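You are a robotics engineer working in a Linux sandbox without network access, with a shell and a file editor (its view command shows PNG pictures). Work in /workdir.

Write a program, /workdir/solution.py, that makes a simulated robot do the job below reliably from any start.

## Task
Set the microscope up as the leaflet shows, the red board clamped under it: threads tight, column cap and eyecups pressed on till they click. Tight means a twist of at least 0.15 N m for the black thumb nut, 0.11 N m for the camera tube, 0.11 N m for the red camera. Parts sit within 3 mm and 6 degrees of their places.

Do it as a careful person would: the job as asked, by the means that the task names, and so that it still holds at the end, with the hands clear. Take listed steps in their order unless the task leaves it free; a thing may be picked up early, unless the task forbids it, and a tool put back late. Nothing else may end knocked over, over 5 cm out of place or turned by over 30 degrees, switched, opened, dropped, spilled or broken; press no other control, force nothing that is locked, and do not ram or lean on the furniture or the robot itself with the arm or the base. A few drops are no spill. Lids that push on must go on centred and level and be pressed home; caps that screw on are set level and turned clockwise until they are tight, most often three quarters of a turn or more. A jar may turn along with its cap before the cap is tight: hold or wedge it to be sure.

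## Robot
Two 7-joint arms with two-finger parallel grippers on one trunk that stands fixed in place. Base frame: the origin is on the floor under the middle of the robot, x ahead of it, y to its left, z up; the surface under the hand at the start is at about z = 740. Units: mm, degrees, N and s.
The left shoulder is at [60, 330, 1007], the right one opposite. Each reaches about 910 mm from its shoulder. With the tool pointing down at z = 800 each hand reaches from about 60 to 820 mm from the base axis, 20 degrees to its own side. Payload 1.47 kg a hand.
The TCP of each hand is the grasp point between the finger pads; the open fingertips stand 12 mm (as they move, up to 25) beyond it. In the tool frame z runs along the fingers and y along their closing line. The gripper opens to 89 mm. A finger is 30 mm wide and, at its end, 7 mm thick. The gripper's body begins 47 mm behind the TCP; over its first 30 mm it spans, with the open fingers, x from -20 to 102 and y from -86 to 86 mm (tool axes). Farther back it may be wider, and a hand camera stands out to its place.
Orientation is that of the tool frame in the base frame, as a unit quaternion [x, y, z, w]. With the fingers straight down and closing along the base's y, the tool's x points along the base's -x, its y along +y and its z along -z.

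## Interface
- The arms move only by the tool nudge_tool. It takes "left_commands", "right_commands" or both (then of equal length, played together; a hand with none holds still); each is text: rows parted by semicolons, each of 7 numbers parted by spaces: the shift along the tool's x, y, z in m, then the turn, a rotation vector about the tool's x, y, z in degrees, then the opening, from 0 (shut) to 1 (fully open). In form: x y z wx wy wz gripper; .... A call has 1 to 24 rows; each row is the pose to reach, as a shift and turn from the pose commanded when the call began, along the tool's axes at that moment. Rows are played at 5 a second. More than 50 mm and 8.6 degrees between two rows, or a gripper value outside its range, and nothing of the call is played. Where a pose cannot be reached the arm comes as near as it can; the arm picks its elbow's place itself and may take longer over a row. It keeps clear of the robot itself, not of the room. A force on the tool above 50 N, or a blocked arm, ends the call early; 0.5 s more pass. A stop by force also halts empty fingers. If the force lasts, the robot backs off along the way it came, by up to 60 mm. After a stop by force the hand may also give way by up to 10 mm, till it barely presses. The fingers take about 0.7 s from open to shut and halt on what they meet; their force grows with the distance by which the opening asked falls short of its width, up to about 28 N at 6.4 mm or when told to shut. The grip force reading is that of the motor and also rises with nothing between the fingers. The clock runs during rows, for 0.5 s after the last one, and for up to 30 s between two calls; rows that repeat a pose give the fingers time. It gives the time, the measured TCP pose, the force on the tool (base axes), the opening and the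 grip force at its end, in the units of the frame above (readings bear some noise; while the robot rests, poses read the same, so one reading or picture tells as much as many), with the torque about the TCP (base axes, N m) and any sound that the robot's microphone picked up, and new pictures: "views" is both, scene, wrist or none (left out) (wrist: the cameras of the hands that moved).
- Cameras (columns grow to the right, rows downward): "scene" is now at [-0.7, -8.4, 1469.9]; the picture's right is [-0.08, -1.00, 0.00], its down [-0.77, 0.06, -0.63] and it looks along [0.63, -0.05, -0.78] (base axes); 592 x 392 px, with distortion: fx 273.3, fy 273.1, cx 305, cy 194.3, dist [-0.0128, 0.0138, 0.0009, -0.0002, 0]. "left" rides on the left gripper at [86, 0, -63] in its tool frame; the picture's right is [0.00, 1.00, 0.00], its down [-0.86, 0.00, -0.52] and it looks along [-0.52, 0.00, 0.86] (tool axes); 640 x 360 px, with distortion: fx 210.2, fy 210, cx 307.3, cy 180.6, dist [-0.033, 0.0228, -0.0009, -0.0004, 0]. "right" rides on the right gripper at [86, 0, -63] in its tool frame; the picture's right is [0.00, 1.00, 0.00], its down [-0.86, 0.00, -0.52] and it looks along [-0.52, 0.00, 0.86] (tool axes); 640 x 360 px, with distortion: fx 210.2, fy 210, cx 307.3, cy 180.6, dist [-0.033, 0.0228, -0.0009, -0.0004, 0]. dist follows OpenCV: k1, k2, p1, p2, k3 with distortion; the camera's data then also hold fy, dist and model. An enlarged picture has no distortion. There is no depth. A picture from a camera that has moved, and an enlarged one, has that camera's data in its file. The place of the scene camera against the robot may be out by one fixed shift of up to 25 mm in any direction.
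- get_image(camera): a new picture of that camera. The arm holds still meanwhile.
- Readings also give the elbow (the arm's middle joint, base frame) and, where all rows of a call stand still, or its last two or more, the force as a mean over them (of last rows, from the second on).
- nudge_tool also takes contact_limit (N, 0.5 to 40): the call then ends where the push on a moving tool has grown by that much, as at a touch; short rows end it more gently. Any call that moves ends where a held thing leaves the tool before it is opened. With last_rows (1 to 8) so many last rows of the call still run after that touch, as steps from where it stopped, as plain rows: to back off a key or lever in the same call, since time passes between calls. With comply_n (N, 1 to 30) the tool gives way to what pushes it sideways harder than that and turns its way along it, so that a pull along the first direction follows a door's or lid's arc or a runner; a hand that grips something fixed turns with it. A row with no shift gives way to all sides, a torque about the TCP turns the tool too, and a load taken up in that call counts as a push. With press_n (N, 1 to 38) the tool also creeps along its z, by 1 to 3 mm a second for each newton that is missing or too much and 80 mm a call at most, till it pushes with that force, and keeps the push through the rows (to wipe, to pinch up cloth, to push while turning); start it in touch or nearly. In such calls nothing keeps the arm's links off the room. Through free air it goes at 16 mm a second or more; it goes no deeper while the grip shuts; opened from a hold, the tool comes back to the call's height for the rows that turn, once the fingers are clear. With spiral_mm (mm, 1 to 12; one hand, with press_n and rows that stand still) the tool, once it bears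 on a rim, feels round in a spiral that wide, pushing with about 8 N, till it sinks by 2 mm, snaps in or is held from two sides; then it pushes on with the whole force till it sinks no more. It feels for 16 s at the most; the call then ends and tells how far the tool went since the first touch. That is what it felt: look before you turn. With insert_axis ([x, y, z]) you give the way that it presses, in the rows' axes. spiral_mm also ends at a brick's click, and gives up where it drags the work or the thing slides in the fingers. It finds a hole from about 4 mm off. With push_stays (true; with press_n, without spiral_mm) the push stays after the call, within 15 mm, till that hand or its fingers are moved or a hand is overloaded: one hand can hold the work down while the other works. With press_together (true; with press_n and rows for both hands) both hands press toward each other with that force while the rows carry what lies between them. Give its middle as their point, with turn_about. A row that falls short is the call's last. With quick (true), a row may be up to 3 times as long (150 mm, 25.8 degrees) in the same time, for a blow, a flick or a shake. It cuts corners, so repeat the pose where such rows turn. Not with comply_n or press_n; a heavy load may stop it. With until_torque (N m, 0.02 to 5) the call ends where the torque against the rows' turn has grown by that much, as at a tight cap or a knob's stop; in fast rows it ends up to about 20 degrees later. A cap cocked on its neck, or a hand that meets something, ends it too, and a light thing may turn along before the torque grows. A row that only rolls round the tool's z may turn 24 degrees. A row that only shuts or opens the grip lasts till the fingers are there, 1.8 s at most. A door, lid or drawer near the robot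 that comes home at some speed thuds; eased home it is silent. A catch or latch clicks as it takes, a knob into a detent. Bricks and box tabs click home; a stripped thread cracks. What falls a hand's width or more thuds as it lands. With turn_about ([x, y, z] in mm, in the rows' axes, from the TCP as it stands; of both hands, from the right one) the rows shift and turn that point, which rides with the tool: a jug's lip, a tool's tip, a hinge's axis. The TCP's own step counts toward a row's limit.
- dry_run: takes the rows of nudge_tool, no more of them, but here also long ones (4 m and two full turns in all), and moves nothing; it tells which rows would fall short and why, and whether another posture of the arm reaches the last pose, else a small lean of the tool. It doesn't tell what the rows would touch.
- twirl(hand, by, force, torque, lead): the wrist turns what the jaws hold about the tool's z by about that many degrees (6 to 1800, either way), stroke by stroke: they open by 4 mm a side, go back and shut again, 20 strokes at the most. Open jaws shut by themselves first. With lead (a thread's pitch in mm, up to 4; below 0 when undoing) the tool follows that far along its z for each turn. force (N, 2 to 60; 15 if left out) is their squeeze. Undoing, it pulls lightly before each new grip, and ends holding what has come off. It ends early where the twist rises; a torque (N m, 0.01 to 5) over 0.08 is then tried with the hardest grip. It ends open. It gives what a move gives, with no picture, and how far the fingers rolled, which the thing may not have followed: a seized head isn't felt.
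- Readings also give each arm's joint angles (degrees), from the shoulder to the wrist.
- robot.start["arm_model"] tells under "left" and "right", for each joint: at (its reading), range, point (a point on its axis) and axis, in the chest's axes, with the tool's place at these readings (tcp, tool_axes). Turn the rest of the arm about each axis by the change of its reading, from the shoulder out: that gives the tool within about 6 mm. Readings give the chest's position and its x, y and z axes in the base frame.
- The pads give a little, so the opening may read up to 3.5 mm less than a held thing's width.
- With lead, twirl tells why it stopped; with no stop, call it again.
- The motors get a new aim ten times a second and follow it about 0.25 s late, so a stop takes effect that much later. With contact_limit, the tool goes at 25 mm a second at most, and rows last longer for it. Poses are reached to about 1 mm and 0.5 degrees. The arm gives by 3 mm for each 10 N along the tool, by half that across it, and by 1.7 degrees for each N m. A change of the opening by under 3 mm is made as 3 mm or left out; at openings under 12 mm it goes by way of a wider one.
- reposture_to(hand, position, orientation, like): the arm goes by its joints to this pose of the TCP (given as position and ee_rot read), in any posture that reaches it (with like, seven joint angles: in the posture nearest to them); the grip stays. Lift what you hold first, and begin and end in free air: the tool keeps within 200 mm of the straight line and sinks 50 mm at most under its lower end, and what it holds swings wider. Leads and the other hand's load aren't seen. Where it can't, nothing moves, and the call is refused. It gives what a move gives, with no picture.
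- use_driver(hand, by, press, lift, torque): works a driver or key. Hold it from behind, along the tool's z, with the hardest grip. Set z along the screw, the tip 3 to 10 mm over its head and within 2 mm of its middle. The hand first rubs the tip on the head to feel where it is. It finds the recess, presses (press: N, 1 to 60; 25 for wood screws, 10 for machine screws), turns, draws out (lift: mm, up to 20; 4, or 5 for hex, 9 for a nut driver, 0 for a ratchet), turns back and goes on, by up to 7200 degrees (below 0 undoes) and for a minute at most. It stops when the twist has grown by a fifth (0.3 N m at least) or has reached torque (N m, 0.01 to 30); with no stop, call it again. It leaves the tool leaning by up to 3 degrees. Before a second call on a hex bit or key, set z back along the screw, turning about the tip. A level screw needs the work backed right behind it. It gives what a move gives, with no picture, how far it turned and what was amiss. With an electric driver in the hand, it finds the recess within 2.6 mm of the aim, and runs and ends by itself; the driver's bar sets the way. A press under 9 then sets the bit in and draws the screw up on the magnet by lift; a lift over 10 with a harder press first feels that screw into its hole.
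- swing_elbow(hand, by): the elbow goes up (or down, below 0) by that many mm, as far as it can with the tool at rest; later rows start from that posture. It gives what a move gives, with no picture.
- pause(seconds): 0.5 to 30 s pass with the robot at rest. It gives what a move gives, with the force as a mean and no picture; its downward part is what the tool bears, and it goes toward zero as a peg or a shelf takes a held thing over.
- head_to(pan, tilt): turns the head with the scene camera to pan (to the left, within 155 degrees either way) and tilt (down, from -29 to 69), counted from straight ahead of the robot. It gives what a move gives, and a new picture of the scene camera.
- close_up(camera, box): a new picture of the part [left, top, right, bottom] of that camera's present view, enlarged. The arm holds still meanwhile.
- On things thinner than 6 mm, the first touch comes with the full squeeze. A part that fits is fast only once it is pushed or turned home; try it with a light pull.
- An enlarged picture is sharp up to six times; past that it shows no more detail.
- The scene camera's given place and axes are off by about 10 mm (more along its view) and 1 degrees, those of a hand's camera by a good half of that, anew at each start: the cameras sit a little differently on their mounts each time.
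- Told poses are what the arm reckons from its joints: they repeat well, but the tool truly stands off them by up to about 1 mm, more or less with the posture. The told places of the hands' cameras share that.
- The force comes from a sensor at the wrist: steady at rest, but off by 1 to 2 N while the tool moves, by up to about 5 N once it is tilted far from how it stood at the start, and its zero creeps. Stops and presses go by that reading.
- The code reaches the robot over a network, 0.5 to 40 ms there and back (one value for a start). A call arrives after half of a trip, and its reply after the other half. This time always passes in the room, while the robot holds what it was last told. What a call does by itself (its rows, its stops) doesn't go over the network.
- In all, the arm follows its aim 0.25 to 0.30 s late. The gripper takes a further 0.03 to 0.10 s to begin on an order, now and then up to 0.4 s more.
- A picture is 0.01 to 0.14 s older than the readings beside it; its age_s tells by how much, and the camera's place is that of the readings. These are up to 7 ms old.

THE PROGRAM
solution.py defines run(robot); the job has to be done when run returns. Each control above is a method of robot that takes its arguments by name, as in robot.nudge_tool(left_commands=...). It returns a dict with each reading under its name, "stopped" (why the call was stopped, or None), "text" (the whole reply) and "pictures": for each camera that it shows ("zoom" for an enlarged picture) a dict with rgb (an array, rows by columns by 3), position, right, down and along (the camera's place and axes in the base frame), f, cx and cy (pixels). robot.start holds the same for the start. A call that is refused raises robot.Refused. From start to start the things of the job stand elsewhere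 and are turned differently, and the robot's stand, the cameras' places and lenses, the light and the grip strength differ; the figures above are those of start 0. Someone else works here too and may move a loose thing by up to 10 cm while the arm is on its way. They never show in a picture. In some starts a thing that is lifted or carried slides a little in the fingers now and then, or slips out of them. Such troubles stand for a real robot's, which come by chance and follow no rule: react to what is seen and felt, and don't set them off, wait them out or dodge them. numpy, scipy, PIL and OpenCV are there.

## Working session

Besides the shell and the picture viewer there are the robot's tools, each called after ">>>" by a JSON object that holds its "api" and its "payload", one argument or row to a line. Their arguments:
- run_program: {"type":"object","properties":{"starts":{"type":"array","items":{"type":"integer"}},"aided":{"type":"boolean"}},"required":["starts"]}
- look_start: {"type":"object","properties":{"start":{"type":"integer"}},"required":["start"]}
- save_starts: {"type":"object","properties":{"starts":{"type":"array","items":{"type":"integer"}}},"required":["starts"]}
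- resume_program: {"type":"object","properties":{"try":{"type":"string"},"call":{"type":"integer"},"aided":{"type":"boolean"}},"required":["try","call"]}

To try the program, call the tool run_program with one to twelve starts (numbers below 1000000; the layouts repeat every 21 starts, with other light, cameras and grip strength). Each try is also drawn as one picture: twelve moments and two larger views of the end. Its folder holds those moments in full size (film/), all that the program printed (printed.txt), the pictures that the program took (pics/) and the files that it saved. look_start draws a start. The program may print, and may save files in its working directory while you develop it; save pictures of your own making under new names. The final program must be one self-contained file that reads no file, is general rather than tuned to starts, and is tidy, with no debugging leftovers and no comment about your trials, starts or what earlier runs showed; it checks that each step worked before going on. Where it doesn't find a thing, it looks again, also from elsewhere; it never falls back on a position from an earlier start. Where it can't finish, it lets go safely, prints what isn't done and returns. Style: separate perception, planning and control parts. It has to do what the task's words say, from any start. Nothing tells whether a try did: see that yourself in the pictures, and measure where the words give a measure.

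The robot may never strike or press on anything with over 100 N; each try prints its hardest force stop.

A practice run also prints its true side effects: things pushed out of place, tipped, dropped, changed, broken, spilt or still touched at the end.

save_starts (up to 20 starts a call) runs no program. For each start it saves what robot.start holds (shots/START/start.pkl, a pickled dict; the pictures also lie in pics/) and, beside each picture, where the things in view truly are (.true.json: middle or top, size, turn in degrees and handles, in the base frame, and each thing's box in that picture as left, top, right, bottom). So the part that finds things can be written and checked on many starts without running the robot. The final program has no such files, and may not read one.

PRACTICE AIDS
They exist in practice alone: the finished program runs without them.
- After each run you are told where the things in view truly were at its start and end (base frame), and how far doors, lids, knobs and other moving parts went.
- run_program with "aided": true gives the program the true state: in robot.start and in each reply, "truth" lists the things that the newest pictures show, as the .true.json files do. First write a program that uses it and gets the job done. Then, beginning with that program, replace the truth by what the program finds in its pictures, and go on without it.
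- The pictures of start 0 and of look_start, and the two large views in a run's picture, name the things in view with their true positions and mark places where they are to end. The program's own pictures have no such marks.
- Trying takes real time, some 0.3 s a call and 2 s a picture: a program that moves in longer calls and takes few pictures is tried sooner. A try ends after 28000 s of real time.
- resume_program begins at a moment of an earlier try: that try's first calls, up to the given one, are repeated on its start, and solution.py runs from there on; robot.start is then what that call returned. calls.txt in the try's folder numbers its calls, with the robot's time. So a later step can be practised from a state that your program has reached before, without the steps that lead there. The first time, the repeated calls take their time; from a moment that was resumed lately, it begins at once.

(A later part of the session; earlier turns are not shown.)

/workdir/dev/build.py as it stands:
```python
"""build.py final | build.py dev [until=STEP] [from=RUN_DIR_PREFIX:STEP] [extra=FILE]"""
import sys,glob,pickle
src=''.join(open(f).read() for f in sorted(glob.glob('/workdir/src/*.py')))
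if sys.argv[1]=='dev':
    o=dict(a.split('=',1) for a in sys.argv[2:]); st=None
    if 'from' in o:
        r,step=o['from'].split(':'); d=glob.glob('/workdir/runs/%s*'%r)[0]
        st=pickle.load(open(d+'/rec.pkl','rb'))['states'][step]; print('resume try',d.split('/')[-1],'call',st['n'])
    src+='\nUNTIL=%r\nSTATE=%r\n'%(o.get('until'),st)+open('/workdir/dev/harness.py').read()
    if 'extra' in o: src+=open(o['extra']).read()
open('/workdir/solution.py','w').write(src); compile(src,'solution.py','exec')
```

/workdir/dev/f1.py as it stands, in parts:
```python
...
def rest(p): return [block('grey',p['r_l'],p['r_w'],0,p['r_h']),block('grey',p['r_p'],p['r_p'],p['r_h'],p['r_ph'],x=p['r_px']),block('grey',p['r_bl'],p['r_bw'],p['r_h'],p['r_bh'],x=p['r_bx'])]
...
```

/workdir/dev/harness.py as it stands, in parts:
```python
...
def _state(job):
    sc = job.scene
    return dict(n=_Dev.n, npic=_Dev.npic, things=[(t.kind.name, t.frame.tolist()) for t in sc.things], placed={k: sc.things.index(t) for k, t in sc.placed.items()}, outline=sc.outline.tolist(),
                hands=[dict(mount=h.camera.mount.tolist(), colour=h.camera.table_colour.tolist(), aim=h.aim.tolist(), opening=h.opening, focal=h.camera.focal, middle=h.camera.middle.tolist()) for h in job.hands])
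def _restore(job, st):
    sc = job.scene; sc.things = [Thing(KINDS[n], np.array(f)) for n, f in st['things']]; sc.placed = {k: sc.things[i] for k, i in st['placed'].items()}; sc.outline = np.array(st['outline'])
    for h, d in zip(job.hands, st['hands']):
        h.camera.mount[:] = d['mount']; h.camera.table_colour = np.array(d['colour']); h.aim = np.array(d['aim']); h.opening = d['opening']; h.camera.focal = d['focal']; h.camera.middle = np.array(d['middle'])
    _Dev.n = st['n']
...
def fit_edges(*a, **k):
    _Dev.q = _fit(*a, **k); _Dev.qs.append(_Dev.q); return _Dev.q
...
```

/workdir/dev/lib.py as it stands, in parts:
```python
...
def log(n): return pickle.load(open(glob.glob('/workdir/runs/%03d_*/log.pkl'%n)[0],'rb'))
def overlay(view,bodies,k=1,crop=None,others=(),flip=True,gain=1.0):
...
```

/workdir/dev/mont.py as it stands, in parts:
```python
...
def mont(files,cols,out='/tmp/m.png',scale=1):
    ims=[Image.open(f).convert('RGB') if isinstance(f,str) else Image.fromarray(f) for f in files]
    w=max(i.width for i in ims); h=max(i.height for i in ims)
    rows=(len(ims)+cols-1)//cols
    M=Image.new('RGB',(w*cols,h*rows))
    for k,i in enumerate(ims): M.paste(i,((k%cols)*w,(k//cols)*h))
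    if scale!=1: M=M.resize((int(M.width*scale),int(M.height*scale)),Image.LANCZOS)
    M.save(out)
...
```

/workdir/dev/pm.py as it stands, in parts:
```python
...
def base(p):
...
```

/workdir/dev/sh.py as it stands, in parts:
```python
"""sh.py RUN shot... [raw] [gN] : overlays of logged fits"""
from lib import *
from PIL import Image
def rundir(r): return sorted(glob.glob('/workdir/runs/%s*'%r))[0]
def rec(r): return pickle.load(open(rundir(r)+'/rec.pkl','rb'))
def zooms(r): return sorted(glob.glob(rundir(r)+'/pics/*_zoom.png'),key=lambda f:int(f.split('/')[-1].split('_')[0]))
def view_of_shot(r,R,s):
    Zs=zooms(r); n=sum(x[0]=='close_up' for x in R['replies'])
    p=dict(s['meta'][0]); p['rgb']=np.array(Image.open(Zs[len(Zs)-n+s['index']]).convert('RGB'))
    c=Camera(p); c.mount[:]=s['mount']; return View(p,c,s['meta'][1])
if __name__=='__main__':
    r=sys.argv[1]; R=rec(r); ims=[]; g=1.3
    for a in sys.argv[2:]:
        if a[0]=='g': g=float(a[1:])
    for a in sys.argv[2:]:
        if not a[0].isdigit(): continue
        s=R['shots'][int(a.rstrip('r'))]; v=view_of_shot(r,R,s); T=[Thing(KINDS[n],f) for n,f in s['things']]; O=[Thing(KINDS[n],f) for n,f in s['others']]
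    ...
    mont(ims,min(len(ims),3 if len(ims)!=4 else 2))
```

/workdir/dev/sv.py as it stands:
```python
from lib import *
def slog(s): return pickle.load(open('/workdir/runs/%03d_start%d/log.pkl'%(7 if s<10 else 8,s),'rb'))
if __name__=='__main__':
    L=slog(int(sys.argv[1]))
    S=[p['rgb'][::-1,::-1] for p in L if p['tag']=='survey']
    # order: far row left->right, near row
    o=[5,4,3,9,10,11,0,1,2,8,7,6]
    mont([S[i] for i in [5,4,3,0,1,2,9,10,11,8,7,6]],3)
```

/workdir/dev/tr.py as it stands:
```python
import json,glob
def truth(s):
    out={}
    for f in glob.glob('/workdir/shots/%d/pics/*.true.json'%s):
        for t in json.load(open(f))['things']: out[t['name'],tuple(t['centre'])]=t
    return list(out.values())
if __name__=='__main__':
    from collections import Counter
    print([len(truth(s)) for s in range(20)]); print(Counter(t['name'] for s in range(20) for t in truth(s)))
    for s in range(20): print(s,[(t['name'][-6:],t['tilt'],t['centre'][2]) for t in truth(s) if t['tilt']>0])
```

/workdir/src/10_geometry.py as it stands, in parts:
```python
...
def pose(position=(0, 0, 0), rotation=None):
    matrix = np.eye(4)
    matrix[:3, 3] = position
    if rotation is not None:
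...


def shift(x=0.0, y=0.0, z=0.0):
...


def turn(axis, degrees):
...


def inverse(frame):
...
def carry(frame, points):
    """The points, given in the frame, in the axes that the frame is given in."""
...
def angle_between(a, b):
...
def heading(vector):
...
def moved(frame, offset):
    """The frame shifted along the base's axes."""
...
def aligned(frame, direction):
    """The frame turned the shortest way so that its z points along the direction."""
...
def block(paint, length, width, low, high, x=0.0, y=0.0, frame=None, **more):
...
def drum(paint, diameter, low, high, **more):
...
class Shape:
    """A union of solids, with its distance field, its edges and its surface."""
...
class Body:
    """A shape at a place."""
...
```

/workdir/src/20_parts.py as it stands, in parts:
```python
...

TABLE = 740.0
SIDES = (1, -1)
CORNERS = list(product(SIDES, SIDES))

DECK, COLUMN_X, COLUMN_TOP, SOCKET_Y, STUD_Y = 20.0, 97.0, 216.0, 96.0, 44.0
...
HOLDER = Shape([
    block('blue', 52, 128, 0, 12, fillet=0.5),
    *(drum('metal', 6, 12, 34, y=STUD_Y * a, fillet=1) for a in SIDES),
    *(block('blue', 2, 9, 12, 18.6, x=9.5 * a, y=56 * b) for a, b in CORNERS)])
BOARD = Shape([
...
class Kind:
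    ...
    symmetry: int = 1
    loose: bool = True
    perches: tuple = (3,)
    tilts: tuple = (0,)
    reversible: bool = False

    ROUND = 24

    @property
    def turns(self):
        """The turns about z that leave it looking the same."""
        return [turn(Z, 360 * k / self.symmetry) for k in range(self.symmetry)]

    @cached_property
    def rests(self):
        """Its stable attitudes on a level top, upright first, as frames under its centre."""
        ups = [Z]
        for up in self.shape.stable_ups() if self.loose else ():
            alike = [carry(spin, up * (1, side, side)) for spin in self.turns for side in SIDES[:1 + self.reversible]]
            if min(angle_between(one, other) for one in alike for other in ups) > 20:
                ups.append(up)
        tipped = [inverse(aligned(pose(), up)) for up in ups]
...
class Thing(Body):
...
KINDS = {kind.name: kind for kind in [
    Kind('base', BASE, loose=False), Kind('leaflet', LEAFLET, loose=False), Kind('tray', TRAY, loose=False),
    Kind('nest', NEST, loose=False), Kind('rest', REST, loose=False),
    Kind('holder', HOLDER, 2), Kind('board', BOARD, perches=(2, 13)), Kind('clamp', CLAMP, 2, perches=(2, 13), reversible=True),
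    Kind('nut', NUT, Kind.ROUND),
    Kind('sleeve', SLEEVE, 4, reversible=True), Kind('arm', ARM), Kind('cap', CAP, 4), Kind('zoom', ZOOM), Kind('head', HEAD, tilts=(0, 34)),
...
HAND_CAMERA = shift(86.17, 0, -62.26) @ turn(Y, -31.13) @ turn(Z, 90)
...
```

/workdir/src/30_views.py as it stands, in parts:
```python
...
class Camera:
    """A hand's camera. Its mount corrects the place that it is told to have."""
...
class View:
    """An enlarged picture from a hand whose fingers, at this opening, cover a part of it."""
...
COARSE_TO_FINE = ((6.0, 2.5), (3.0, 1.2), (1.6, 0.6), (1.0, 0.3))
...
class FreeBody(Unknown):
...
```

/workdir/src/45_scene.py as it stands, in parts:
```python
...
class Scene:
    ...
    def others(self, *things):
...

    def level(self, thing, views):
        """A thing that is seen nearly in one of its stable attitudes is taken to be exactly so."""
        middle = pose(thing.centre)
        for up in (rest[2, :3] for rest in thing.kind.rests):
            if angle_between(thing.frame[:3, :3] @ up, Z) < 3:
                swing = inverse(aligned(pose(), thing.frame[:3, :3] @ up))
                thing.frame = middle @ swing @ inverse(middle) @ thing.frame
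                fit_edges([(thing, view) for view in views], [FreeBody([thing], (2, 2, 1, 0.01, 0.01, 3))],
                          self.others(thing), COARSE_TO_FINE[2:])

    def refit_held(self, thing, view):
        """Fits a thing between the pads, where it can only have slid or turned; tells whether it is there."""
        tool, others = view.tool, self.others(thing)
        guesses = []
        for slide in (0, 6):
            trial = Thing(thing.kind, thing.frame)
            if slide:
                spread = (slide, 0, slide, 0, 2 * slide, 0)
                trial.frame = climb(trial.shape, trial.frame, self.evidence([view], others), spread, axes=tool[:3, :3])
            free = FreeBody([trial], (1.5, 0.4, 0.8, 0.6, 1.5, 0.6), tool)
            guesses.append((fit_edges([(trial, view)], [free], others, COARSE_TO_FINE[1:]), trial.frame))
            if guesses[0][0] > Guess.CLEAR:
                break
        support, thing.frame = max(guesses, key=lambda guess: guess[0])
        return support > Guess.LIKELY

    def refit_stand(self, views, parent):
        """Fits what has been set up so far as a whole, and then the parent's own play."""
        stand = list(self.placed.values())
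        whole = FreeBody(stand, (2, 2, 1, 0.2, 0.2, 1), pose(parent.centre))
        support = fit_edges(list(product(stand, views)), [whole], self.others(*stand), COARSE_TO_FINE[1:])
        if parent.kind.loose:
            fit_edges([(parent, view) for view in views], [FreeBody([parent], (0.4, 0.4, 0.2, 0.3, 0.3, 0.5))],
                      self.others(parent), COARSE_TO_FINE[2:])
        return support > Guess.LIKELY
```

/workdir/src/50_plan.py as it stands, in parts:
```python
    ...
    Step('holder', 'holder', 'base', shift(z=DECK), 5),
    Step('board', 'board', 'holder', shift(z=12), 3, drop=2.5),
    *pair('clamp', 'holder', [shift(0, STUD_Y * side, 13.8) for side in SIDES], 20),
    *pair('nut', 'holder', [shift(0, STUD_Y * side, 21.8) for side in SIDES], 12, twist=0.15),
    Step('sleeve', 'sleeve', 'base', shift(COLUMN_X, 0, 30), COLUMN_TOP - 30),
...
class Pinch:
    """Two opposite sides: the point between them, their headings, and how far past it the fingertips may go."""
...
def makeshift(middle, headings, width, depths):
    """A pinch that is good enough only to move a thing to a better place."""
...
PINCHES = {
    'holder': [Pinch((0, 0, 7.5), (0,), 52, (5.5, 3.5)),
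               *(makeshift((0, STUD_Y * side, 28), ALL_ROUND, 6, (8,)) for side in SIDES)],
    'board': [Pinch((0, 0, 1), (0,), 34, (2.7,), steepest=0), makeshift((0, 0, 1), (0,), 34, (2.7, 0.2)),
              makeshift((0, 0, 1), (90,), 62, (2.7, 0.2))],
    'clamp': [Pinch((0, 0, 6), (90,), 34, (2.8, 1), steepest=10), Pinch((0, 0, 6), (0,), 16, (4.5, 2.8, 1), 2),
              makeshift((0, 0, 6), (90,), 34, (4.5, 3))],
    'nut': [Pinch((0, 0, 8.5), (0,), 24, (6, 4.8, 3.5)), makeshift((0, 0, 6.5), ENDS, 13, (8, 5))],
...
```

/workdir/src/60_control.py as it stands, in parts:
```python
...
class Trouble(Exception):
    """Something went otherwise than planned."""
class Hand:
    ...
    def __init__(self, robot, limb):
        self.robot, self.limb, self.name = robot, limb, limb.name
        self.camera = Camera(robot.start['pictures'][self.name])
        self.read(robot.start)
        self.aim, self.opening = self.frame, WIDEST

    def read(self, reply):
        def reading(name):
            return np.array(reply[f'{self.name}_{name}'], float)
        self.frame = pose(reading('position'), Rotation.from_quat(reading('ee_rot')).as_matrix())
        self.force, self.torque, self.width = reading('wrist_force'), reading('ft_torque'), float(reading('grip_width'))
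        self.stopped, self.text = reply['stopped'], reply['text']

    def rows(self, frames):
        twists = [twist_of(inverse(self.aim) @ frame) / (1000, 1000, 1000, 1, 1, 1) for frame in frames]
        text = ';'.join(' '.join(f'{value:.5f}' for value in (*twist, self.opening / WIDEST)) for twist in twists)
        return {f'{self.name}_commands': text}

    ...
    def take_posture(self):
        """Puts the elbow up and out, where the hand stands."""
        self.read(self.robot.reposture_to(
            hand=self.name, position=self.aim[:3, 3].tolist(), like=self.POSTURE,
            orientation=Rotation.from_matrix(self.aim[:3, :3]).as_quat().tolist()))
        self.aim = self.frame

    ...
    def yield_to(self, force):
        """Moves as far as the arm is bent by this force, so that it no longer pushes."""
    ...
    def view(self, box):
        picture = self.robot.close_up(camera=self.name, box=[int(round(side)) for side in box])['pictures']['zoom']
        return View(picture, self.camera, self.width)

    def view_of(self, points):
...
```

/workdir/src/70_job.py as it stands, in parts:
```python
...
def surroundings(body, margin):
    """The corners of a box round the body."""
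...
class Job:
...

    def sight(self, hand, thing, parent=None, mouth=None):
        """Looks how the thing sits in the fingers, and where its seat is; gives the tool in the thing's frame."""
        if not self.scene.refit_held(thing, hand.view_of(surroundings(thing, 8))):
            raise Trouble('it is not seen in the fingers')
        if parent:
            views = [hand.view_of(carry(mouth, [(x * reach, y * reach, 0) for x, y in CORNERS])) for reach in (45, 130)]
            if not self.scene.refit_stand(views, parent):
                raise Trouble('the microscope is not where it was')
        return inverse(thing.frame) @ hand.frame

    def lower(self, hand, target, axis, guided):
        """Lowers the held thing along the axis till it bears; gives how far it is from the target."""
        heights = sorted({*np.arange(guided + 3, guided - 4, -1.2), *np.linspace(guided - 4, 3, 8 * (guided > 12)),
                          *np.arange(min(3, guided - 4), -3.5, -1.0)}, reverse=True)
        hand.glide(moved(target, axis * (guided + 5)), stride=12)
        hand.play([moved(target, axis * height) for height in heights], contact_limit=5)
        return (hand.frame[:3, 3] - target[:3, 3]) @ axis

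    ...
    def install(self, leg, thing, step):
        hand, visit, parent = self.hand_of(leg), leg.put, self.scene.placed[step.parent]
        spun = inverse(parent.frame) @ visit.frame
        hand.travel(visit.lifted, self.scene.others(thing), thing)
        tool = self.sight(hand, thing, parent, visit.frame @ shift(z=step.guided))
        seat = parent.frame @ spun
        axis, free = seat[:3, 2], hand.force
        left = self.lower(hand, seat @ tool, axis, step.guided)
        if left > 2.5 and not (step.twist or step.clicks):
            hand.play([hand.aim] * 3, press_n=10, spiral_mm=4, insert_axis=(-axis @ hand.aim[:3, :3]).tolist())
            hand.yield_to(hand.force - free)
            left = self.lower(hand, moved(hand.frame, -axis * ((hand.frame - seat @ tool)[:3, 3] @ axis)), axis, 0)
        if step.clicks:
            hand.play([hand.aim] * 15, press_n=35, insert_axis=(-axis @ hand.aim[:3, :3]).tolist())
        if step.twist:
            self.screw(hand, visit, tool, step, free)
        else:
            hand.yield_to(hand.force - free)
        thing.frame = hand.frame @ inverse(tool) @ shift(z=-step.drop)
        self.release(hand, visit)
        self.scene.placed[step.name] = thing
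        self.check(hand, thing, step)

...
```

```bash
cd /workdir/src; cat > /workdir/dev/ed.py <<'E'
def sub(f,*pairs):
    p='/workdir/'+(f if '/' in f else 'src/'+f); s=open(p).read()
    for a,b in zip(pairs[::2],pairs[1::2]):
        assert s.count(a)==1,(f,s.count(a),a)
        s=s.replace(a,b)
    open(p,'w').write(s)
def between(f,a,b,new):
    "replace from a up to (not including) b"
    p='/workdir/'+(f if '/' in f else 'src/'+f); s=open(p).read()
    assert s.count(a)==1,(f,s.count(a),a)
    i=s.index(a); j=s.index(b,i+len(a)) if b else len(s)
    open(p,'w').write(s[:i]+new+s[j:])
E
cd ../dev; python3 - <<'E'
from ed import *
sub('20_parts.py',"block('blue', 52, 128, 0, 12, fillet=0.5)","block('blue', 52, 128, 0, 14, fillet=0.8)",
 "drum('metal', 6, 12, 34,","drum('metal', 6, 14, 35,","block('blue', 2, 9, 12, 18.6,","block('blue', 2, 9, 14, 20.3,")
sub('50_plan.py',"shift(z=12), 3, drop=2.5)","shift(z=14), 2, drop=2.5)",
 "STUD_Y * side, 13.8) for side in SIDES], 20)","STUD_Y * side, 15.8) for side in SIDES], 15.5, drop=4)",
 "STUD_Y * side, 21.8) for side in SIDES], 12,","STUD_Y * side, 23.8) for side in SIDES], 11,",
 "[Pinch((0, 0, 7.5), (0,), 52, (5.5, 3.5))","[Pinch((0, 0, 9), (0,), 52, (6.5, 3.5))",
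 "Pinch((0, 0, 6), (90,), 34, (2.8, 1), steepest=10), Pinch((0, 0, 6), (0,), 16, (4.5, 2.8, 1), 2)","Pinch((0, 0, 6), (90,), 34, (4.5,), steepest=10), Pinch((0, 0, 6), (0,), 16, (4.5,), steepest=10)",
 "(90,), 34, (4.5, 3))","(90,), 34, (4.5, 3)), makeshift((0, 0, 6), (0,), 16, (4.5, 3))",
 "34, (2.7,), steepest=0), makeshift((0, 0, 1), (0,), 34, (2.7, 0.2))","34, (3.2,), steepest=0), makeshift((0, 0, 1), (0,), 34, (3.2, 0.2))")
between('45_scene.py',"    def level(self","    def refit_held",'''    def level(self, thing, views):
        """A thing that is seen nearly in one of its stable attitudes, or nearly on a known top, is taken to be so."""
        middle, spread = pose(thing.centre), np.array([2, 2, 1, 2, 2, 3.0])
        for up in (thing.frame[:3, :3] @ rest[2, :3] for rest in thing.kind.rests):
            if angle_between(up, Z) < 3:
                thing.frame = middle @ inverse(aligned(pose(), up)) @ inverse(middle) @ thing.frame
                spread[3:5] = 0.01
        lowest = carry(thing.frame, thing.shape.hull)[:, 2].min()
        for top in TOPS:
            if abs(lowest - top) < 2.5:
                thing.frame, spread[2] = moved(thing.frame, (top - lowest) * Z), 0.1
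        fit_edges([(thing, view) for view in views], [FreeBody([thing], spread)], self.others(thing), COARSE_TO_FINE[2:])

''')
sub('20_parts.py',"TABLE = 740.0\n","TABLE = 740.0\nTOPS = (TABLE, TABLE + 6, TABLE + 13)\n")
sub('45_scene.py','''        whole = FreeBody(stand, (2, 2, 1, 0.2, 0.2, 1), pose(parent.centre))
''','''        base = stand[0].frame
        upright = shift(*base[:2, 3], TABLE) @ turn(Z, heading(base[:3, 0])) @ inverse(base)
        for thing in stand:
            thing.frame = upright @ thing.frame
        whole = FreeBody(stand, (2, 2, 0.15, 0.02, 0.02, 1), pose(parent.centre))
''',"(1.5, 0.4, 0.8, 0.6, 1.5, 0.6)","(1.5, 0.3, 0.15 + slide, 0.3, 1 + slide, 0.3)")
sub('60_control.py','''        self.camera = Camera(robot.start['pictures'][self.name])
''','''        self.camera, self.offsets = Camera(robot.start['pictures'][self.name]), []
''','''        self.frame = pose(reading('position'), Rotation.from_quat(reading('ee_rot')).as_matrix())
''','''        self.told = pose(reading('position'), Rotation.from_quat(reading('ee_rot')).as_matrix())
''','''    def rows(self, frames):''','''    @property
    def frame(self):
        """The tool's place, counted as its camera's place is."""
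        return moved(self.told, np.mean(self.offsets or [np.zeros(3)], axis=0))

    def rows(self, frames):''','position=self.aim[:3, 3].tolist()','position=self.told[:3, 3].tolist()',
'''        return View(picture, self.camera, self.width)
''','''        view = View(picture, self.camera, self.width)
        self.offsets.append((view.tool - self.told)[:3, 3])
        return view
''')
between('70_job.py',"    def sight(","    def lower(",'''    def sight(self, hand, thing, parent=None, mouth=None):
        """Looks how the thing sits in the fingers, and where its seat is; gives the tool in the thing's frame."""
        def square(reach):
            return carry(mouth, [(x * reach, y * reach, 0) for x, y in CORNERS]) if parent else np.zeros((0, 3))

        held = inverse(hand.frame) @ thing.frame
        view = hand.view_of(np.vstack([surroundings(thing, 6), square(20)]))
        thing.frame = view.tool @ held
        if not self.scene.refit_held(thing, view):
            raise Trouble('it is not seen in the fingers')
        if parent and not self.scene.refit_stand([view, hand.view_of(square(130))], parent):
            raise Trouble('the microscope is not where it was')
        return inverse(thing.frame) @ view.tool

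''')
sub('70_job.py','''            hand.yield_to(hand.force - free)
        thing.frame''','''            hand.yield_to(hand.force - free + 3 * axis * (step.drop > 0))
        thing.frame''')
sub('dev/harness.py',"opening=h.opening, focal","opening=h.opening, offsets=np.array(h.offsets).tolist(), focal","h.opening = d['opening'];","h.opening = d['opening']; h.offsets = d.get('offsets', []);")
E
python3 build.py dev until=sleeve
```

```text
(no output)
```

>>> {"api": "run_program", "payload": {
  "starts": [0,1]
}}

```text
start 0: the program ran to its end; ended at 92 s after 45 calls; force stops 0; side effects: none; picture: runs/013_start0/film.png
truly, at the start (base frame, mm): blue board holder middle [656.0, -306.0, 757.0], turned -91.0 degrees; red logic board middle [552.0, -295.0, 755.0], turned -90.0 degrees; toe clamp middle [552.0, -375.0, 757.0], turned -90.0 degrees; toe clamp middle [552.0, -442.0, 757.0], turned -90.0 degrees; height sleeve middle [465.0, 262.0, 795.0], turned 3.0 degrees; focus arm middle [771.0, 369.0, 774.0], turned 81.0 degrees; zoom body middle [820.0, 143.0, 794.0], turned -128.0 degrees; binocular head middle [458.0, 147.0, 785.0], turned 8.0 degrees; eyepiece middle [463.0, 372.0, 764.0], turned 115.0 degrees; eyepiece middle [453.0, -24.0, 764.0], turned 3.0 degrees; spot lamp middle [700.0, -414.0, 787.0], turned -12.0 degrees; spot lamp middle [781.0, -247.0, 787.0], turned -15.0 degrees; black thumb nut middle [814.0, -65.0, 746.0], turned -76.0 degrees; black thumb nut middle [498.0, -590.0, 746.0], turned 148.0 degrees; column cap middle [426.0, -233.0, 748.0], turned -29.0 degrees; rubber eyecup middle [578.0, -616.0, 747.0], turned 32.0 degrees
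truly, at the end (base frame, mm): blue board holder middle [520.0, -138.0, 768.0], turned -90.0 degrees; red logic board middle [552.0, -295.0, 755.0], turned -90.0 degrees; toe clamp middle [552.0, -375.0, 757.0], turned -90.0 degrees; toe clamp middle [552.0, -442.0, 757.0], turned -90.0 degrees; height sleeve middle [465.0, 262.0, 795.0], turned 3.0 degrees; focus arm middle [771.0, 369.0, 774.0], turned 81.0 degrees; zoom body middle [820.0, 143.0, 794.0], turned -128.0 degrees; binocular head middle [458.0, 147.0, 785.0], turned 8.0 degrees; eyepiece middle [463.0, 372.0, 764.0], turned 115.0 degrees; eyepiece middle [453.0, -24.0, 764.0], turned 3.0 degrees; spot lamp middle [700.0, -414.0, 787.0], turned -12.0 degrees; spot lamp middle [781.0, -247.0, 787.0], turned -15.0 degrees; black thumb nut middle [814.0, -65.0, 746.0], turned -76.0 degrees; black thumb nut middle [498.0, -590.0, 746.0], turned 148.0 degrees; column cap middle [426.0, -233.0, 748.0], turned -29.0 degrees; rubber eyecup middle [578.0, -616.0, 747.0], turned 32.0 degrees
n.py", line 1899, in do
    self.install(leg, thing, step)
    ~~~~~~~~~~~~^^^^^^^^^^^^^^^^^^
  File "solution.py", line 1853, in install
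    hand.travel(visit.lifted, self.scene.others(thing), thing)
    ~~~~~~~~~~~^^^^^^^^^^^^^^^^^^^^^^^^^^^^^^^^^^^^^^^^^^^^^^^
  File "solution.py", line 1680, in travel
    raise Trouble('the arm did not get there')
<run_path>.Trouble: the arm did not get there

calls 45 placed 0 real 102s

start 1: the program ran to its end; ended at 121 s after 59 calls; force stops 0; side effects: none; picture: runs/013_start1/film.png
truly, at the start (base frame, mm): blue board holder middle [643.0, -396.0, 757.0], turned 98.0 degrees; red logic board middle [542.0, -252.0, 755.0], turned -91.0 degrees; toe clamp middle [541.0, -332.0, 757.0], turned -91.0 degrees; toe clamp middle [540.0, -399.0, 757.0], turned -91.0 degrees; height sleeve middle [895.0, 180.0, 795.0], turned 159.0 degrees; focus arm middle [706.0, 392.0, 777.0], turned 71.0 degrees; zoom body middle [694.0, 234.0, 794.0], turned 2.0 degrees; binocular head middle [472.0, 65.0, 785.0], turned 0.0 degrees; eyepiece middle [479.0, 453.0, 764.0], turned 7.0 degrees; eyepiece middle [649.0, 147.0, 764.0], turned -34.0 degrees; spot lamp middle [683.0, -535.0, 787.0], turned 14.0 degrees; spot lamp middle [725.0, -294.0, 787.0], turned -32.0 degrees; black thumb nut middle [453.0, -28.0, 746.0], turned -55.0 degrees; black thumb nut middle [631.0, -208.0, 746.0], turned 43.0 degrees; column cap middle [501.0, -113.0, 748.0], turned -153.0 degrees; rubber eyecup middle [467.0, -255.0, 753.0], turned 91.0 degrees
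truly, at the end (base frame, mm): blue board holder middle [602.0, -39.0, 777.0], turned 90.0 degrees; red logic board middle [542.0, -252.0, 755.0], turned -91.0 degrees; toe clamp middle [541.0, -332.0, 757.0], turned -91.0 degrees; toe clamp middle [540.0, -399.0, 757.0], turned -91.0 degrees; height sleeve middle [895.0, 180.0, 795.0], turned 159.0 degrees; focus arm middle [706.0, 392.0, 777.0], turned 71.0 degrees; zoom body middle [694.0, 234.0, 794.0], turned 2.0 degrees; binocular head middle [472.0, 65.0, 785.0], turned 0.0 degrees; eyepiece middle [479.0, 453.0, 764.0], turned 7.0 degrees; eyepiece middle [649.0, 147.0, 764.0], turned -34.0 degrees; spot lamp middle [683.0, -535.0, 787.0], turned 14.0 degrees; spot lamp middle [725.0, -294.0, 787.0], turned -32.0 degrees; black thumb nut middle [453.0, -28.0, 746.0], turned -55.0 degrees; black thumb nut middle [631.0, -208.0, 746.0], turned 43.0 degrees; column cap middle [501.0, -113.0, 748.0], turned -153.0 degrees; rubber eyecup middle [467.0, -255.0, 753.0], turned 91.0 degrees
 line 1966, in new
    _Dev.qs = []; return f(old, *a, **k)
                         ~^^^^^^^^^^^^^^
  File "solution.py", line 1993, in _
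    t = _tm.time(); r = old(s, *a, **k); say(' plan %.1fs' % (_tm.time() - t), _desc(r)); return r
                        ~~~^^^^^^^^^^^^
  File "solution.py", line 1764, in plan
    raise Trouble('no hand can take it')
<run_path>.Trouble: no hand can take it

calls 59 placed 1 real 135s
```

```bash
cd /workdir; cat > dev/lg.sh <<'E'
#!/bin/bash
# lg.sh RUN [from-pattern] [to-pattern]
f=$(ls -d /workdir/runs/$1* | head -1)/log.txt
sed -n "/${2:-== }/,/${3:-ZZZZ}/p" $f | grep -v '^ *File\|^    \|^Traceback' | cut -c1-${W:-300}
E
chmod +x dev/lg.sh; dev/lg.sh 013_start0; dev/lg.sh 013_start1;  grep survey runs/013_start1/log.txt; cd dev; python3 sh.py 013_start1 7 8 14 15 16
```

```text
== holder  call 36  real 75s
 plan 0.3s right w52 g0/0.4 (657,-307,738 l0 r93 o66)>(602,-90,759 l0 r113 o59)
  #37 t79 nudge r11 p(657.6 -305.4 908.2) F(0.0 -0.4 0.3) T(0.04 -0.03 0.00) w88.8 g0  
 refit holder True (657.2 -307.4 757.5) tilt 0.0 d (0.0 -0.5 1.0) a0.5 q(0.75 0.62) shot 12
  #39 t81 nudge r3 p(656.5 -306.3 833.1) F(-0.2 0.2 0.3) T(-0.03 -0.03 0.02) w65.9 g0  
 refit holder True (657.5 -306.8 757.5) tilt 0.0 d (0.2 0.6 -0.0) a0.0 q(0.62 0.60) shot 13
  #41 t82 nudge r2 p(656.8 -306.3 798.5) F(0.2 0.0 0.3) T(-0.01 0.04 0.01) w65.9 g0  
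  #42 t85 nudge r10 p(657.5 -306.6 768.8) F(-0.2 0.3 -0.1) T(-0.05 -0.02 0.01) w65.9 g0 {'contact_limit': 6} 
  #43 t86 nudge r1 p(657.2 -306.7 768.7) F(0.3 0.4 -0.3) T(0.13 -0.03 0.04) w52.1 g29  
  #44 t88 nudge r4 p(656.6 -306.6 808.9) F(0.0 0.2 -2.4) T(-0.03 -0.01 0.00) w52.1 g28  
  #45 t92 nudge r16 p(564.4 -112.7 873.9) F(0.3 0.0 0.2) T(-0.01 0.04 0.02) w0.0 g21  stopped in row 14 (right hand): the held thing left the tool; the commanded pose is now the measured one
<run_path>.Trouble: the arm did not get there

== holder  call 36  real 82s
 plan 0.1s right w52 g0/0.4 (642,-396,736 l0 r75 o66)>(601,-39,757 l0 r118 o59)
  #37 t83 nudge r10 p(641.1 -398.1 907.2) F(0.5 0.0 0.0) T(-0.01 0.06 0.00) w88.8 g0  
 refit holder True (643.5 -398.0 754.9) tilt 0.0 d (1.3 -1.1 0.7) a0.7 q(0.59 0.57) shot 12
  #39 t85 nudge r3 p(643.8 -398.6 831.7) F(-0.1 0.2 0.1) T(-0.02 -0.02 0.00) w66.0 g0  
 refit holder True (643.3 -394.0 757.5) tilt 0.0 d (-0.2 4.0 2.6) a0.1 q(0.51 0.50 0.54 0.51 0.53 0.51 0.48 0.36 0.44) shot 13
  #41 t86 nudge r2 p(643.0 -394.8 799.3) F(-0.1 0.1 -0.1) T(-0.01 -0.02 0.01) w66.0 g0  
  #42 t89 nudge r10 p(643.6 -394.6 769.1) F(-0.3 0.0 0.1) T(0.00 -0.03 0.01) w66.0 g0 {'contact_limit': 6} 
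  #43 t90 nudge r1 p(643.4 -394.5 769.2) F(-1.1 -0.1 0.6) T(0.11 -0.04 0.05) w52.0 g28  
  #44 t92 nudge r5 p(643.3 -394.6 809.2) F(-0.1 0.0 -2.5) T(0.00 -0.01 0.00) w52.0 g28  
  #45 t97 nudge r19 p(601.1 -41.4 817.6) F(-0.2 0.2 -2.6) T(-0.02 -0.02 0.00) w52.0 g28  
 held True (-4.6 -0.1 2.2 0.0 1.1 -0.1) q(0.46 0.53) shot 14
 stand True (0.4 3.5 2.2 0.0 -0.1 -0.7) base (601.8 -36.4 739.6 0.0 -0.0 -0.7) q(0.57) shot 16
  #48 t98 nudge r2 p(601.8 -32.5 802.1) F(-0.1 -0.1 -2.5) T(0.02 -0.01 0.01) w52.0 g28  
  #49 t101 nudge r11 p(601.8 -32.3 794.9) F(-0.6 0.0 -1.3) T(0.07 0.01 0.03) w52.0 g28 {'contact_limit': 5} stopped in row 8 (right hand): TOUCH
 lower left 4.0
  #50 t109 nudge r3 p(602.1 -37.4 788.5) F(-0.3 0.0 -2.3) T(0.04 -0.03 0.02) w52.0 g28 {'press_n': 10, 'spiral_mm': 4} the right tool went since the first touch: [-0.1, -5.6, -5.7] | stopped in row 3 (right hand): it sank and bears again, or is held from two sides; the commanded pose is now the meas
  #51 t110 nudge r1 p(602.3 -37.1 788.5) F(-0.3 -0.2 -2.5) T(0.03 -0.04 0.01) w52.0 g28  
  #52 t111 nudge r1 p(602.2 -37.4 795.5) F(0.0 0.1 -2.6) T(-0.02 0.01 0.00) w52.0 g28  
  #53 t112 nudge r6 p(602.3 -36.9 790.1) F(-1.7 -1.3 1.8) T(0.02 -0.06 -0.01) w52.0 g28 {'contact_limit': 5} 
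 lower left -0.8
  #54 t113 nudge r1 p(602.2 -37.2 788.6) F(-0.4 0.0 -2.8) T(0.01 -0.05 0.01) w52.0 g28  
  #55 t114 nudge r1 p(602.5 -36.9 789.8) F(-0.3 0.0 -0.1) T(0.00 -0.04 0.00) w58.4 g0  
  #56 t116 nudge r4 p(602.2 -34.6 849.5) F(-0.4 -0.1 -0.2) T(0.02 -0.06 0.01) w58.4 g0  
 check (np.float64(5.471217946872605), np.float64(0.7172651553208338)) felt (0.4 -5.1 -2.3 -0.8 0.1 0.9) seen (0.8 -5.2 -1.7 -0.2 0.2 0.7) q(0.57) shot 17
  #58 t120 nudge r15 p(299.0 -480.3 1061.6) F(-0.4 0.1 -0.1) T(-0.01 -0.05 0.02) w58.4 g0  
  #59 t121 repos r1 p(299.1 -479.9 1061.3) F(-0.3 0.1 0.0) T(-0.01 -0.05 0.00) w58.4 g0  
== board  call 59  real 134s
<run_path>.Trouble: no hand can take it

 survey 37s 24 leaflet(958 -305 870) t0; base(637 -40 847) t0; tray(504 -348 749) t0; rest(627 356 748) t0; nest(526 181 752) t0; sleeve(895 181 792) t0; arm(705 393 776) t10; holder(642 -397 754) t1; head(471 65 785) t0; camera(501 -590 760) t1; zoom(700 228 793) t1; board(541 -252 754) t1; lamp(683 -536 785) t0; lamp(725 -295 785) t0; tube(798 -320 752) t90; cap(500 -113 747) t1; eyepiece(649 148 761) t3; eyecup(466 -257 748) t2; eyecup(817 -486 744) t1; nut(630 -209 744) t1; nut(452 -28 745) t1; eyepiece(479 453 764) t1; clamp(539 -400 754) t5; clamp(540 -333 754) t2
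```

View /tmp/m.png

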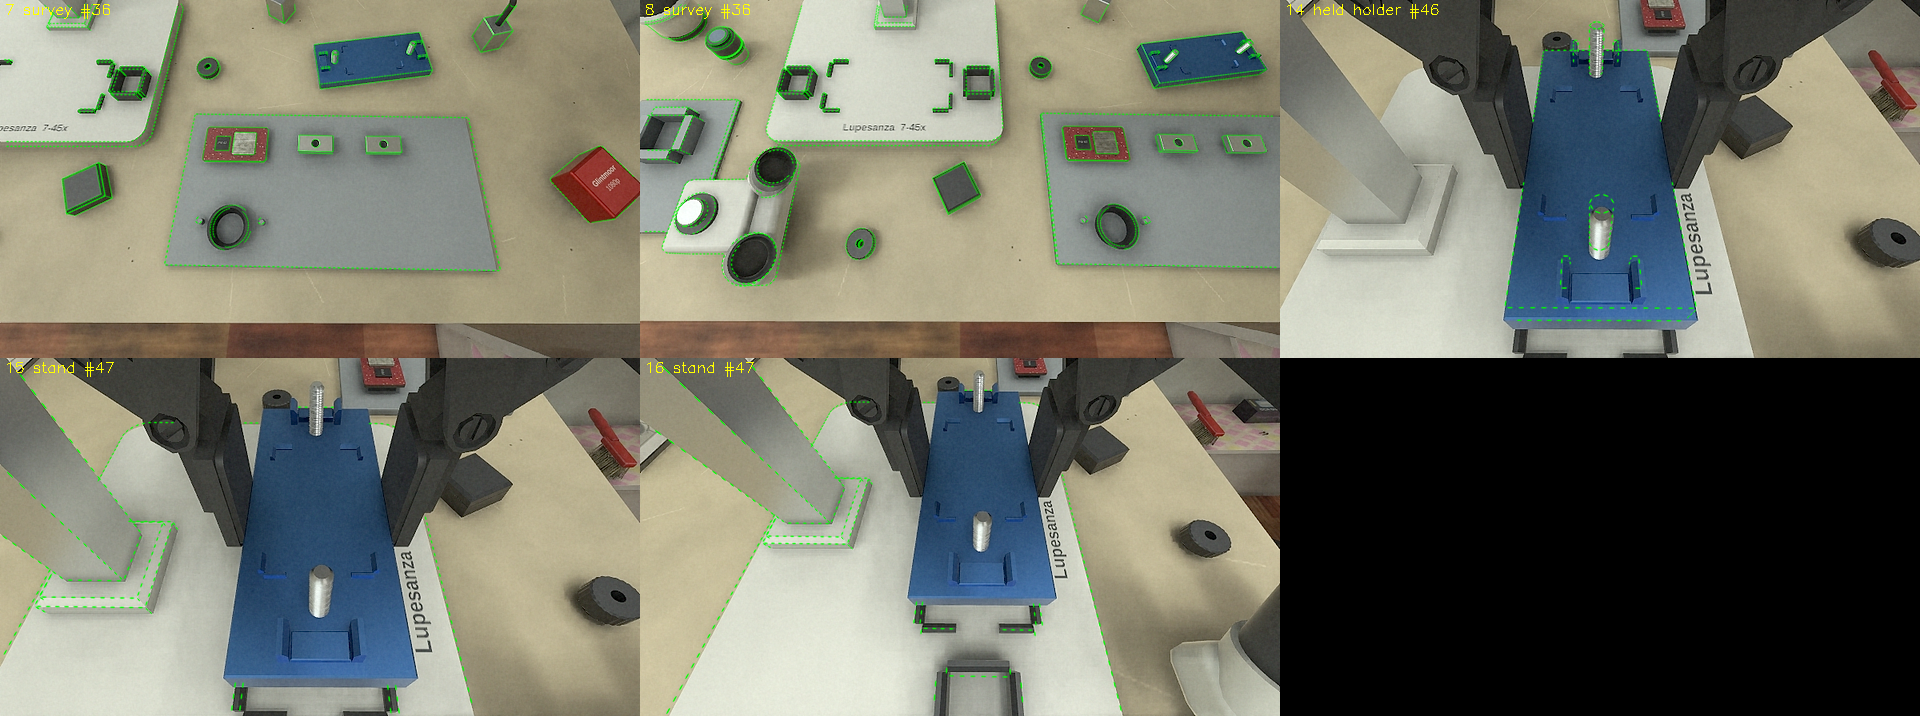

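```bash
cd /workdir/dev; export OMP_NUM_THREADS=1; grep mounts ../runs/013_start*/log.txt; cat > t.py <<'E'
from sh import *
from tr import truth
TN={'holder':'blue board holder','board':'red logic board','clamp':'toe clamp','sleeve':'height sleeve','zoom':'zoom body','eyepiece':'eyepiece','lamp':'spot lamp','nut':'black thumb nut','cap':'column cap','eyecup':'rubber eyecup','head':'binocular head','arm':'focus arm'}
for s in range(20):
    D=pickle.load(open('det/%d.pkl'%s,'rb')); print(s,' '.join('%s %.1f'%(n[:4],f[2,3]-740) for n,f in D if n in('base','tray','nest','rest','holder','board','sleeve','camera','nut','lamp','zoom')))
E
python3 t.py
```

```text
../runs/013_start0/log.txt: mounts ['(-2.25 1.22 -1.09 -0.59 0.71 0.38)', '(4.10 -3.48 12.72 -0.13 0.02 -0.70)']
../runs/013_start1/log.txt: mounts ['(2.69 -2.53 -0.49 0.51 0.09 0.25)', '(3.00 7.74 -1.06 -0.45 0.29 -0.16)']
0 base -0.1 tray -0.6 rest -0.9 nest -0.2 hold 0.1 zoom 0.3 slee -0.3 came -1.3 boar 12.8 lamp -0.3 lamp 0.5 nut -0.9 nut 0.1
1 base -2.2 tray 1.1 nest 0.1 rest -1.2 slee -2.8 hold -1.4 zoom -0.1 came -2.2 boar 10.9 lamp 1.7 lamp -1.9 nut -2.2 nut 0.8
2 base -0.6 tray 0.1 rest -1.2 nest -1.5 hold 0.9 zoom -0.2 slee -1.2 came 0.2 boar 13.5 lamp 0.2 nut -0.5 nut -0.7
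3 base -1.0 tray 2.2 rest -0.8 nest 0.0 hold -1.6 slee -1.1 zoom -0.0 came -0.3 boar 12.7 lamp -0.6 lamp -0.3 nut -2.0 nut -1.3
4 base -1.1 tray 0.8 rest -0.7 nest 0.1 slee -1.7 hold -0.6 zoom -0.1 came 0.3 boar 11.7 lamp -2.1 lamp -0.4 nut -0.8 nut -0.2
5 base -0.6 tray 0.4 rest -1.6 nest 0.2 slee -1.6 hold 1.0 zoom -0.7 came 0.4 boar 14.1 lamp 4.0 lamp 0.9 nut -0.7 nut 1.8
6 base -0.8 tray 1.9 rest -0.7 nest -1.1 hold -0.3 slee -1.4 zoom -0.4 came -1.1 boar 12.7 lamp 1.0 nut 3.9 lamp -0.1 nut -0.8
7 base -1.5 tray 2.0 rest -0.6 nest 1.5 zoom -0.1 came -1.9 hold -0.3 boar 12.6 lamp -0.6 lamp 0.1 slee -1.3 nut -2.2 nut -1.6
8 tray 0.2 base -0.2 rest -0.7 nest -0.2 slee -1.0 hold 0.7 zoom 0.5 came -1.0 boar 13.2 lamp 0.8 lamp 0.3 nut 5.6 nut 0.5
9 base -0.8 tray 1.1 nest 1.3 rest 0.1 hold -0.1 slee 0.5 came 0.4 zoom -0.2 boar 13.6 lamp 0.5 nut -0.4 nut -0.1 lamp 0.9
10 base -1.1 tray 1.0 nest 0.5 rest -1.0 slee -1.0 hold -1.5 zoom 1.0 came -1.1 boar 11.8 lamp -1.4 lamp -1.6 nut -1.0 nut -1.6
11 base -1.1 tray 1.7 rest -1.1 nest 0.5 slee -1.3 hold -0.1 zoom -0.0 came -1.3 boar 12.9 lamp -0.5 lamp -0.6 nut -0.9 nut 0.3
12 base -1.3 tray 0.8 nest 0.1 rest -0.6 hold -0.5 zoom -1.4 came -1.2 boar 12.5 slee 0.2 lamp -1.1 lamp -1.3 nut -1.6 nut -0.7
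13 base -0.4 tray 1.0 nest 0.3 rest -0.7 slee 0.7 hold 1.0 zoom 0.0 came -0.6 boar 13.6 lamp 0.2 lamp 2.1 nut -0.2 nut 3.6
14 base -0.6 tray 0.9 rest -0.5 nest 0.4 slee -0.9 hold 0.5 zoom 0.2 came 1.9 boar 13.5 lamp 2.0 lamp 0.0 nut 0.6 nut 0.6
15 tray 0.6 base -1.4 rest -0.1 nest 1.2 slee -1.2 hold -0.2 zoom 0.1 came -3.1 boar 12.4 lamp -1.9 lamp -0.9 nut -1.2 nut -1.4
16 base -2.2 tray 1.1 rest -1.1 nest 0.1 slee -0.8 hold -1.2 zoom -1.0 came -1.5 boar 12.1 lamp -1.1 nut -0.7 nut -1.2 lamp -1.8
17 base -0.9 tray 1.0 nest 0.4 rest -0.9 hold 0.2 slee -1.8 zoom -0.1 came -0.4 boar 12.9 lamp -0.5 lamp -0.7 nut -0.3 nut -0.4
18 tray 1.6 base -0.3 nest 0.7 rest -0.5 slee -0.0 hold 0.5 zoom 0.7 came -0.2 boar 14.3 lamp -0.3 lamp 0.7 nut -0.0 nut -0.1
19 base -1.9 tray 0.7 nest 0.2 rest -0.4 hold -0.5 slee -0.6 zoom -0.5 came -2.7 boar 11.3 lamp -1.1 lamp -1.5 nut -0.5 nut 0.1
```

```bash
cd /workdir/dev; export OMP_NUM_THREADS=1; cat > t.py <<'E'
from sh import *
from sv import slog
from tr import truth
TN={'holder':'blue board holder','board':'red logic board','clamp':'toe clamp','sleeve':'height sleeve','eyepiece':'eyepiece','nut':'black thumb nut','cap':'column cap'}
def tool(p):
    ax=np.array([p['right'],p['down'],p['along']]).T
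    return pose(p['position'],Rotation.from_matrix(ax).as_matrix())@inverse(HAND_CAMERA)
A={'left':[],'right':[]}
for s in range(20):
    L=slog(s); D=pickle.load(open('det/%d.pkl'%s,'rb')); T=truth(s); o=[]
    for h,names in (('right',('holder','board','clamp')),('left',('sleeve','eyepiece'))):
        off=np.mean([tool(p)[:3,3]-p['state'][h+'_position'] for p in L if p['cam']==h],axis=0); E=[]
        for n,f in D:
            if n in names:
                c=Thing(KINDS[n],f).centre; ts=[t for t in T if t['name']==TN[n] and np.linalg.norm(c-t['centre'])<6]
                if ts and (c[1]>150 or h=='right'): E.append(c-ts[0]['centre'])
        if E: A[h].append(np.r_[off,np.median(E,axis=0)]); o+= [h[0],off,np.median(E,axis=0)]
    print(s,*o)
for h in A:
    a=np.array(A[h]); print(h,[ (np.polyfit(a[:,k],a[:,3+k],1).round(2),np.corrcoef(a[:,k],a[:,3+k])[0,1].round(2)) for k in range(3)],a.std(0))
E
python3 t.py
```

```text
0 r [ 0.67 -0.4  -0.36] [ 0.07 -1.45  0.17] l [-0.17 -0.54  0.06] [ 0.29 -1.24 -0.23]
1 r [-0.16  0.36 -1.26] [-0.9   0.33 -2.84] l [ 0.49 -0.7   0.06] [ 2.08 -0.34 -0.5 ]
2 r [-0.88  0.03 -0.1 ] [-0.31 -0.52  0.46] l [-0.18  0.17  0.04] [ 0.05 -0.25  0.11]
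3 r [ 0.83 -0.19 -0.43] [ 1.15 -0.44 -0.96] l [-0.06 -0.7   0.04] [ 1.    1.02 -0.03]
4 r [ 0.61 -0.54 -0.65] [-1.25 -1.18  0.83] l [-0.26 -0.78  0.16] [-0.18 -1.84 -0.79]
5 r [-0.87 -0.02 -0.36] [-1.23  0.34  0.99] l [-0.17  0.52  0.05] [ 0.6  -0.47 -1.03]
6 r [-0.76 -0.02 -0.02] [-0.44  0.5  -0.54] l [-0.13  0.14  0.41] [-0.84  0.58 -0.06]
7 r [-0.64 -0.53 -0.08] [-1.05 -0.87 -0.24] l [-0.57  0.27  0.45] [-0.37 -0.22 -0.17]
8 r [0.59 0.46 0.08] [ 0.82 -0.26  0.16] l [ 0.31 -0.1   0.51] [ 0.51  0.04 -0.53]
9 r [-0.91  0.42 -0.29] [-0.76 -0.96  0.5 ] l [-0.03  0.71  0.36] [ 0.82 -0.43 -0.99]
10 r [ 0.58  0.3  -0.33] [ 0.92  1.08 -1.24] l [ 0.22 -0.35  0.2 ] [ 1.26  1.05 -0.72]
11 r [-0.48 -0.47 -0.18] [-0.95 -0.31 -0.18] l [-0.71  0.26  0.  ] [-0.29 -1.95 -0.4 ]
12 r [ 0.33  0.92 -0.55] [ 0.13  0.34 -0.27] l [ 0.38 -0.08 -0.06] [-1.09  0.52 -0.16]
13 r [ 0.56 -0.5  -0.04] [ 0.28 -0.96  0.19] l [-0.13 -0.72  0.32] [ 0.39 -1.76  0.22]
14 r [-0.93  0.21 -0.28] [-0.35 -0.34  0.72] l [-0.31  0.76  0.17] [ 0.   -0.38  0.93]
15 r [ 0.52  0.3  -0.08] [-0.12  0.28 -0.97] l [ 0.37 -0.34  0.12] [0.36 0.02 0.19]
16 r [-0.61 -0.72 -0.39] [-0.12  0.58 -0.65] l [-0.71  0.37 -0.02] [-0.36 -0.9   0.62]
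17 r [0.08 0.71 0.12] [ 0.08  0.41 -0.06] l [0.44 0.08 0.44] [ 0.27  0.49 -1.16]
18 r [ 0.82  0.78 -0.49] [ 2.09 -0.32  1.04] l [ 0.63 -0.59  0.13] [ 1.75 -0.    0.11]
19 r [-0.21 -0.68 -0.37] [-0.73 -1.42 -0.85] l [-0.56 -0.21  0.09] [-0.72 -0.41 -0.33]
left [(array([1.17, 0.34]), np.float64(0.57)), (array([ 0.06, -0.32]), np.float64(0.04)), (array([-0.85, -0.1 ]), np.float64(-0.27))] [0.4  0.48 0.17 0.8  0.85 0.53]
right [(array([ 0.86, -0.1 ]), np.float64(0.65)), (array([ 0.67, -0.27]), np.float64(0.47)), (array([1.26, 0.19]), np.float64(0.42))] [0.65 0.5  0.3  0.85 0.7  0.9 ]
```

```bash
cd /workdir/dev; export OMP_NUM_THREADS=1; cat > t.py <<'E'
from sh import *
r='013_start1'; R=rec(r)
def H(t,top=35,g=6.6,L=128,W=52,f=.5):
    return Shape([block('blue',W,L,0,t,fillet=f),*(drum('metal',6,t,top,y=STUD_Y*a,fillet=1) for a in SIDES)],2)
def f0(a): return [f for n,f in R['shots'][a]['things'] if n=='holder'][0]
V={a:view_of_shot(r,R,R['shots'][a]) for a in range(18)}
ims=[]
for name,ids in (('survey',range(6,12)),('12',[12]),('13',[13]),('14',[14]),('17',[17])):
  for t in (12,14):
    res=[]
    for dy,dz in product((-5,-2.5,0,2.5,5),(-2,0,2)):
        b=Body(H(t),f0(ids[0])@shift(0,dy,14-t+dz))
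        q=fit_edges([(b,V[a]) for a in ids],[FreeBody([b],(3,3,3,.3,.3,3))]); res.append((q,b))
    q,b=max(res,key=lambda x:x[0]); print(name,t,'q%.2f'%q,b.frame[:3,3],'top %.1f'%(b.frame[2,3]+t))
    if name in('13','14'): ims.append(overlay(V[ids[0]],[b],k=3,gain=1.6)[:,560:1360])
mont(ims,4,scale=.62)
E
python3 t.py
```

```text
survey 12 q0.78 [ 642.37 -396.76  738.08] top 750.1
survey 14 q0.74 [ 642.45 -396.82  736.39] top 750.4
12 12 q0.86 [ 642.97 -393.91  738.34] top 750.3
12 14 q0.86 [ 642.99 -394.03  736.2 ] top 750.2
13 12 q0.87 [ 643.54 -394.17  740.07] top 752.1
13 14 q0.90 [ 643.55 -394.3   737.96] top 752.0
14 12 q0.81 [601.76 -40.88 788.57] top 800.6
14 14 q0.78 [601.75 -41.25 786.49] top 800.5
17 12 q0.85 [602.58 -37.79 759.57] top 771.6
17 14 q0.82 [602.57 -37.91 757.47] top 771.5
```

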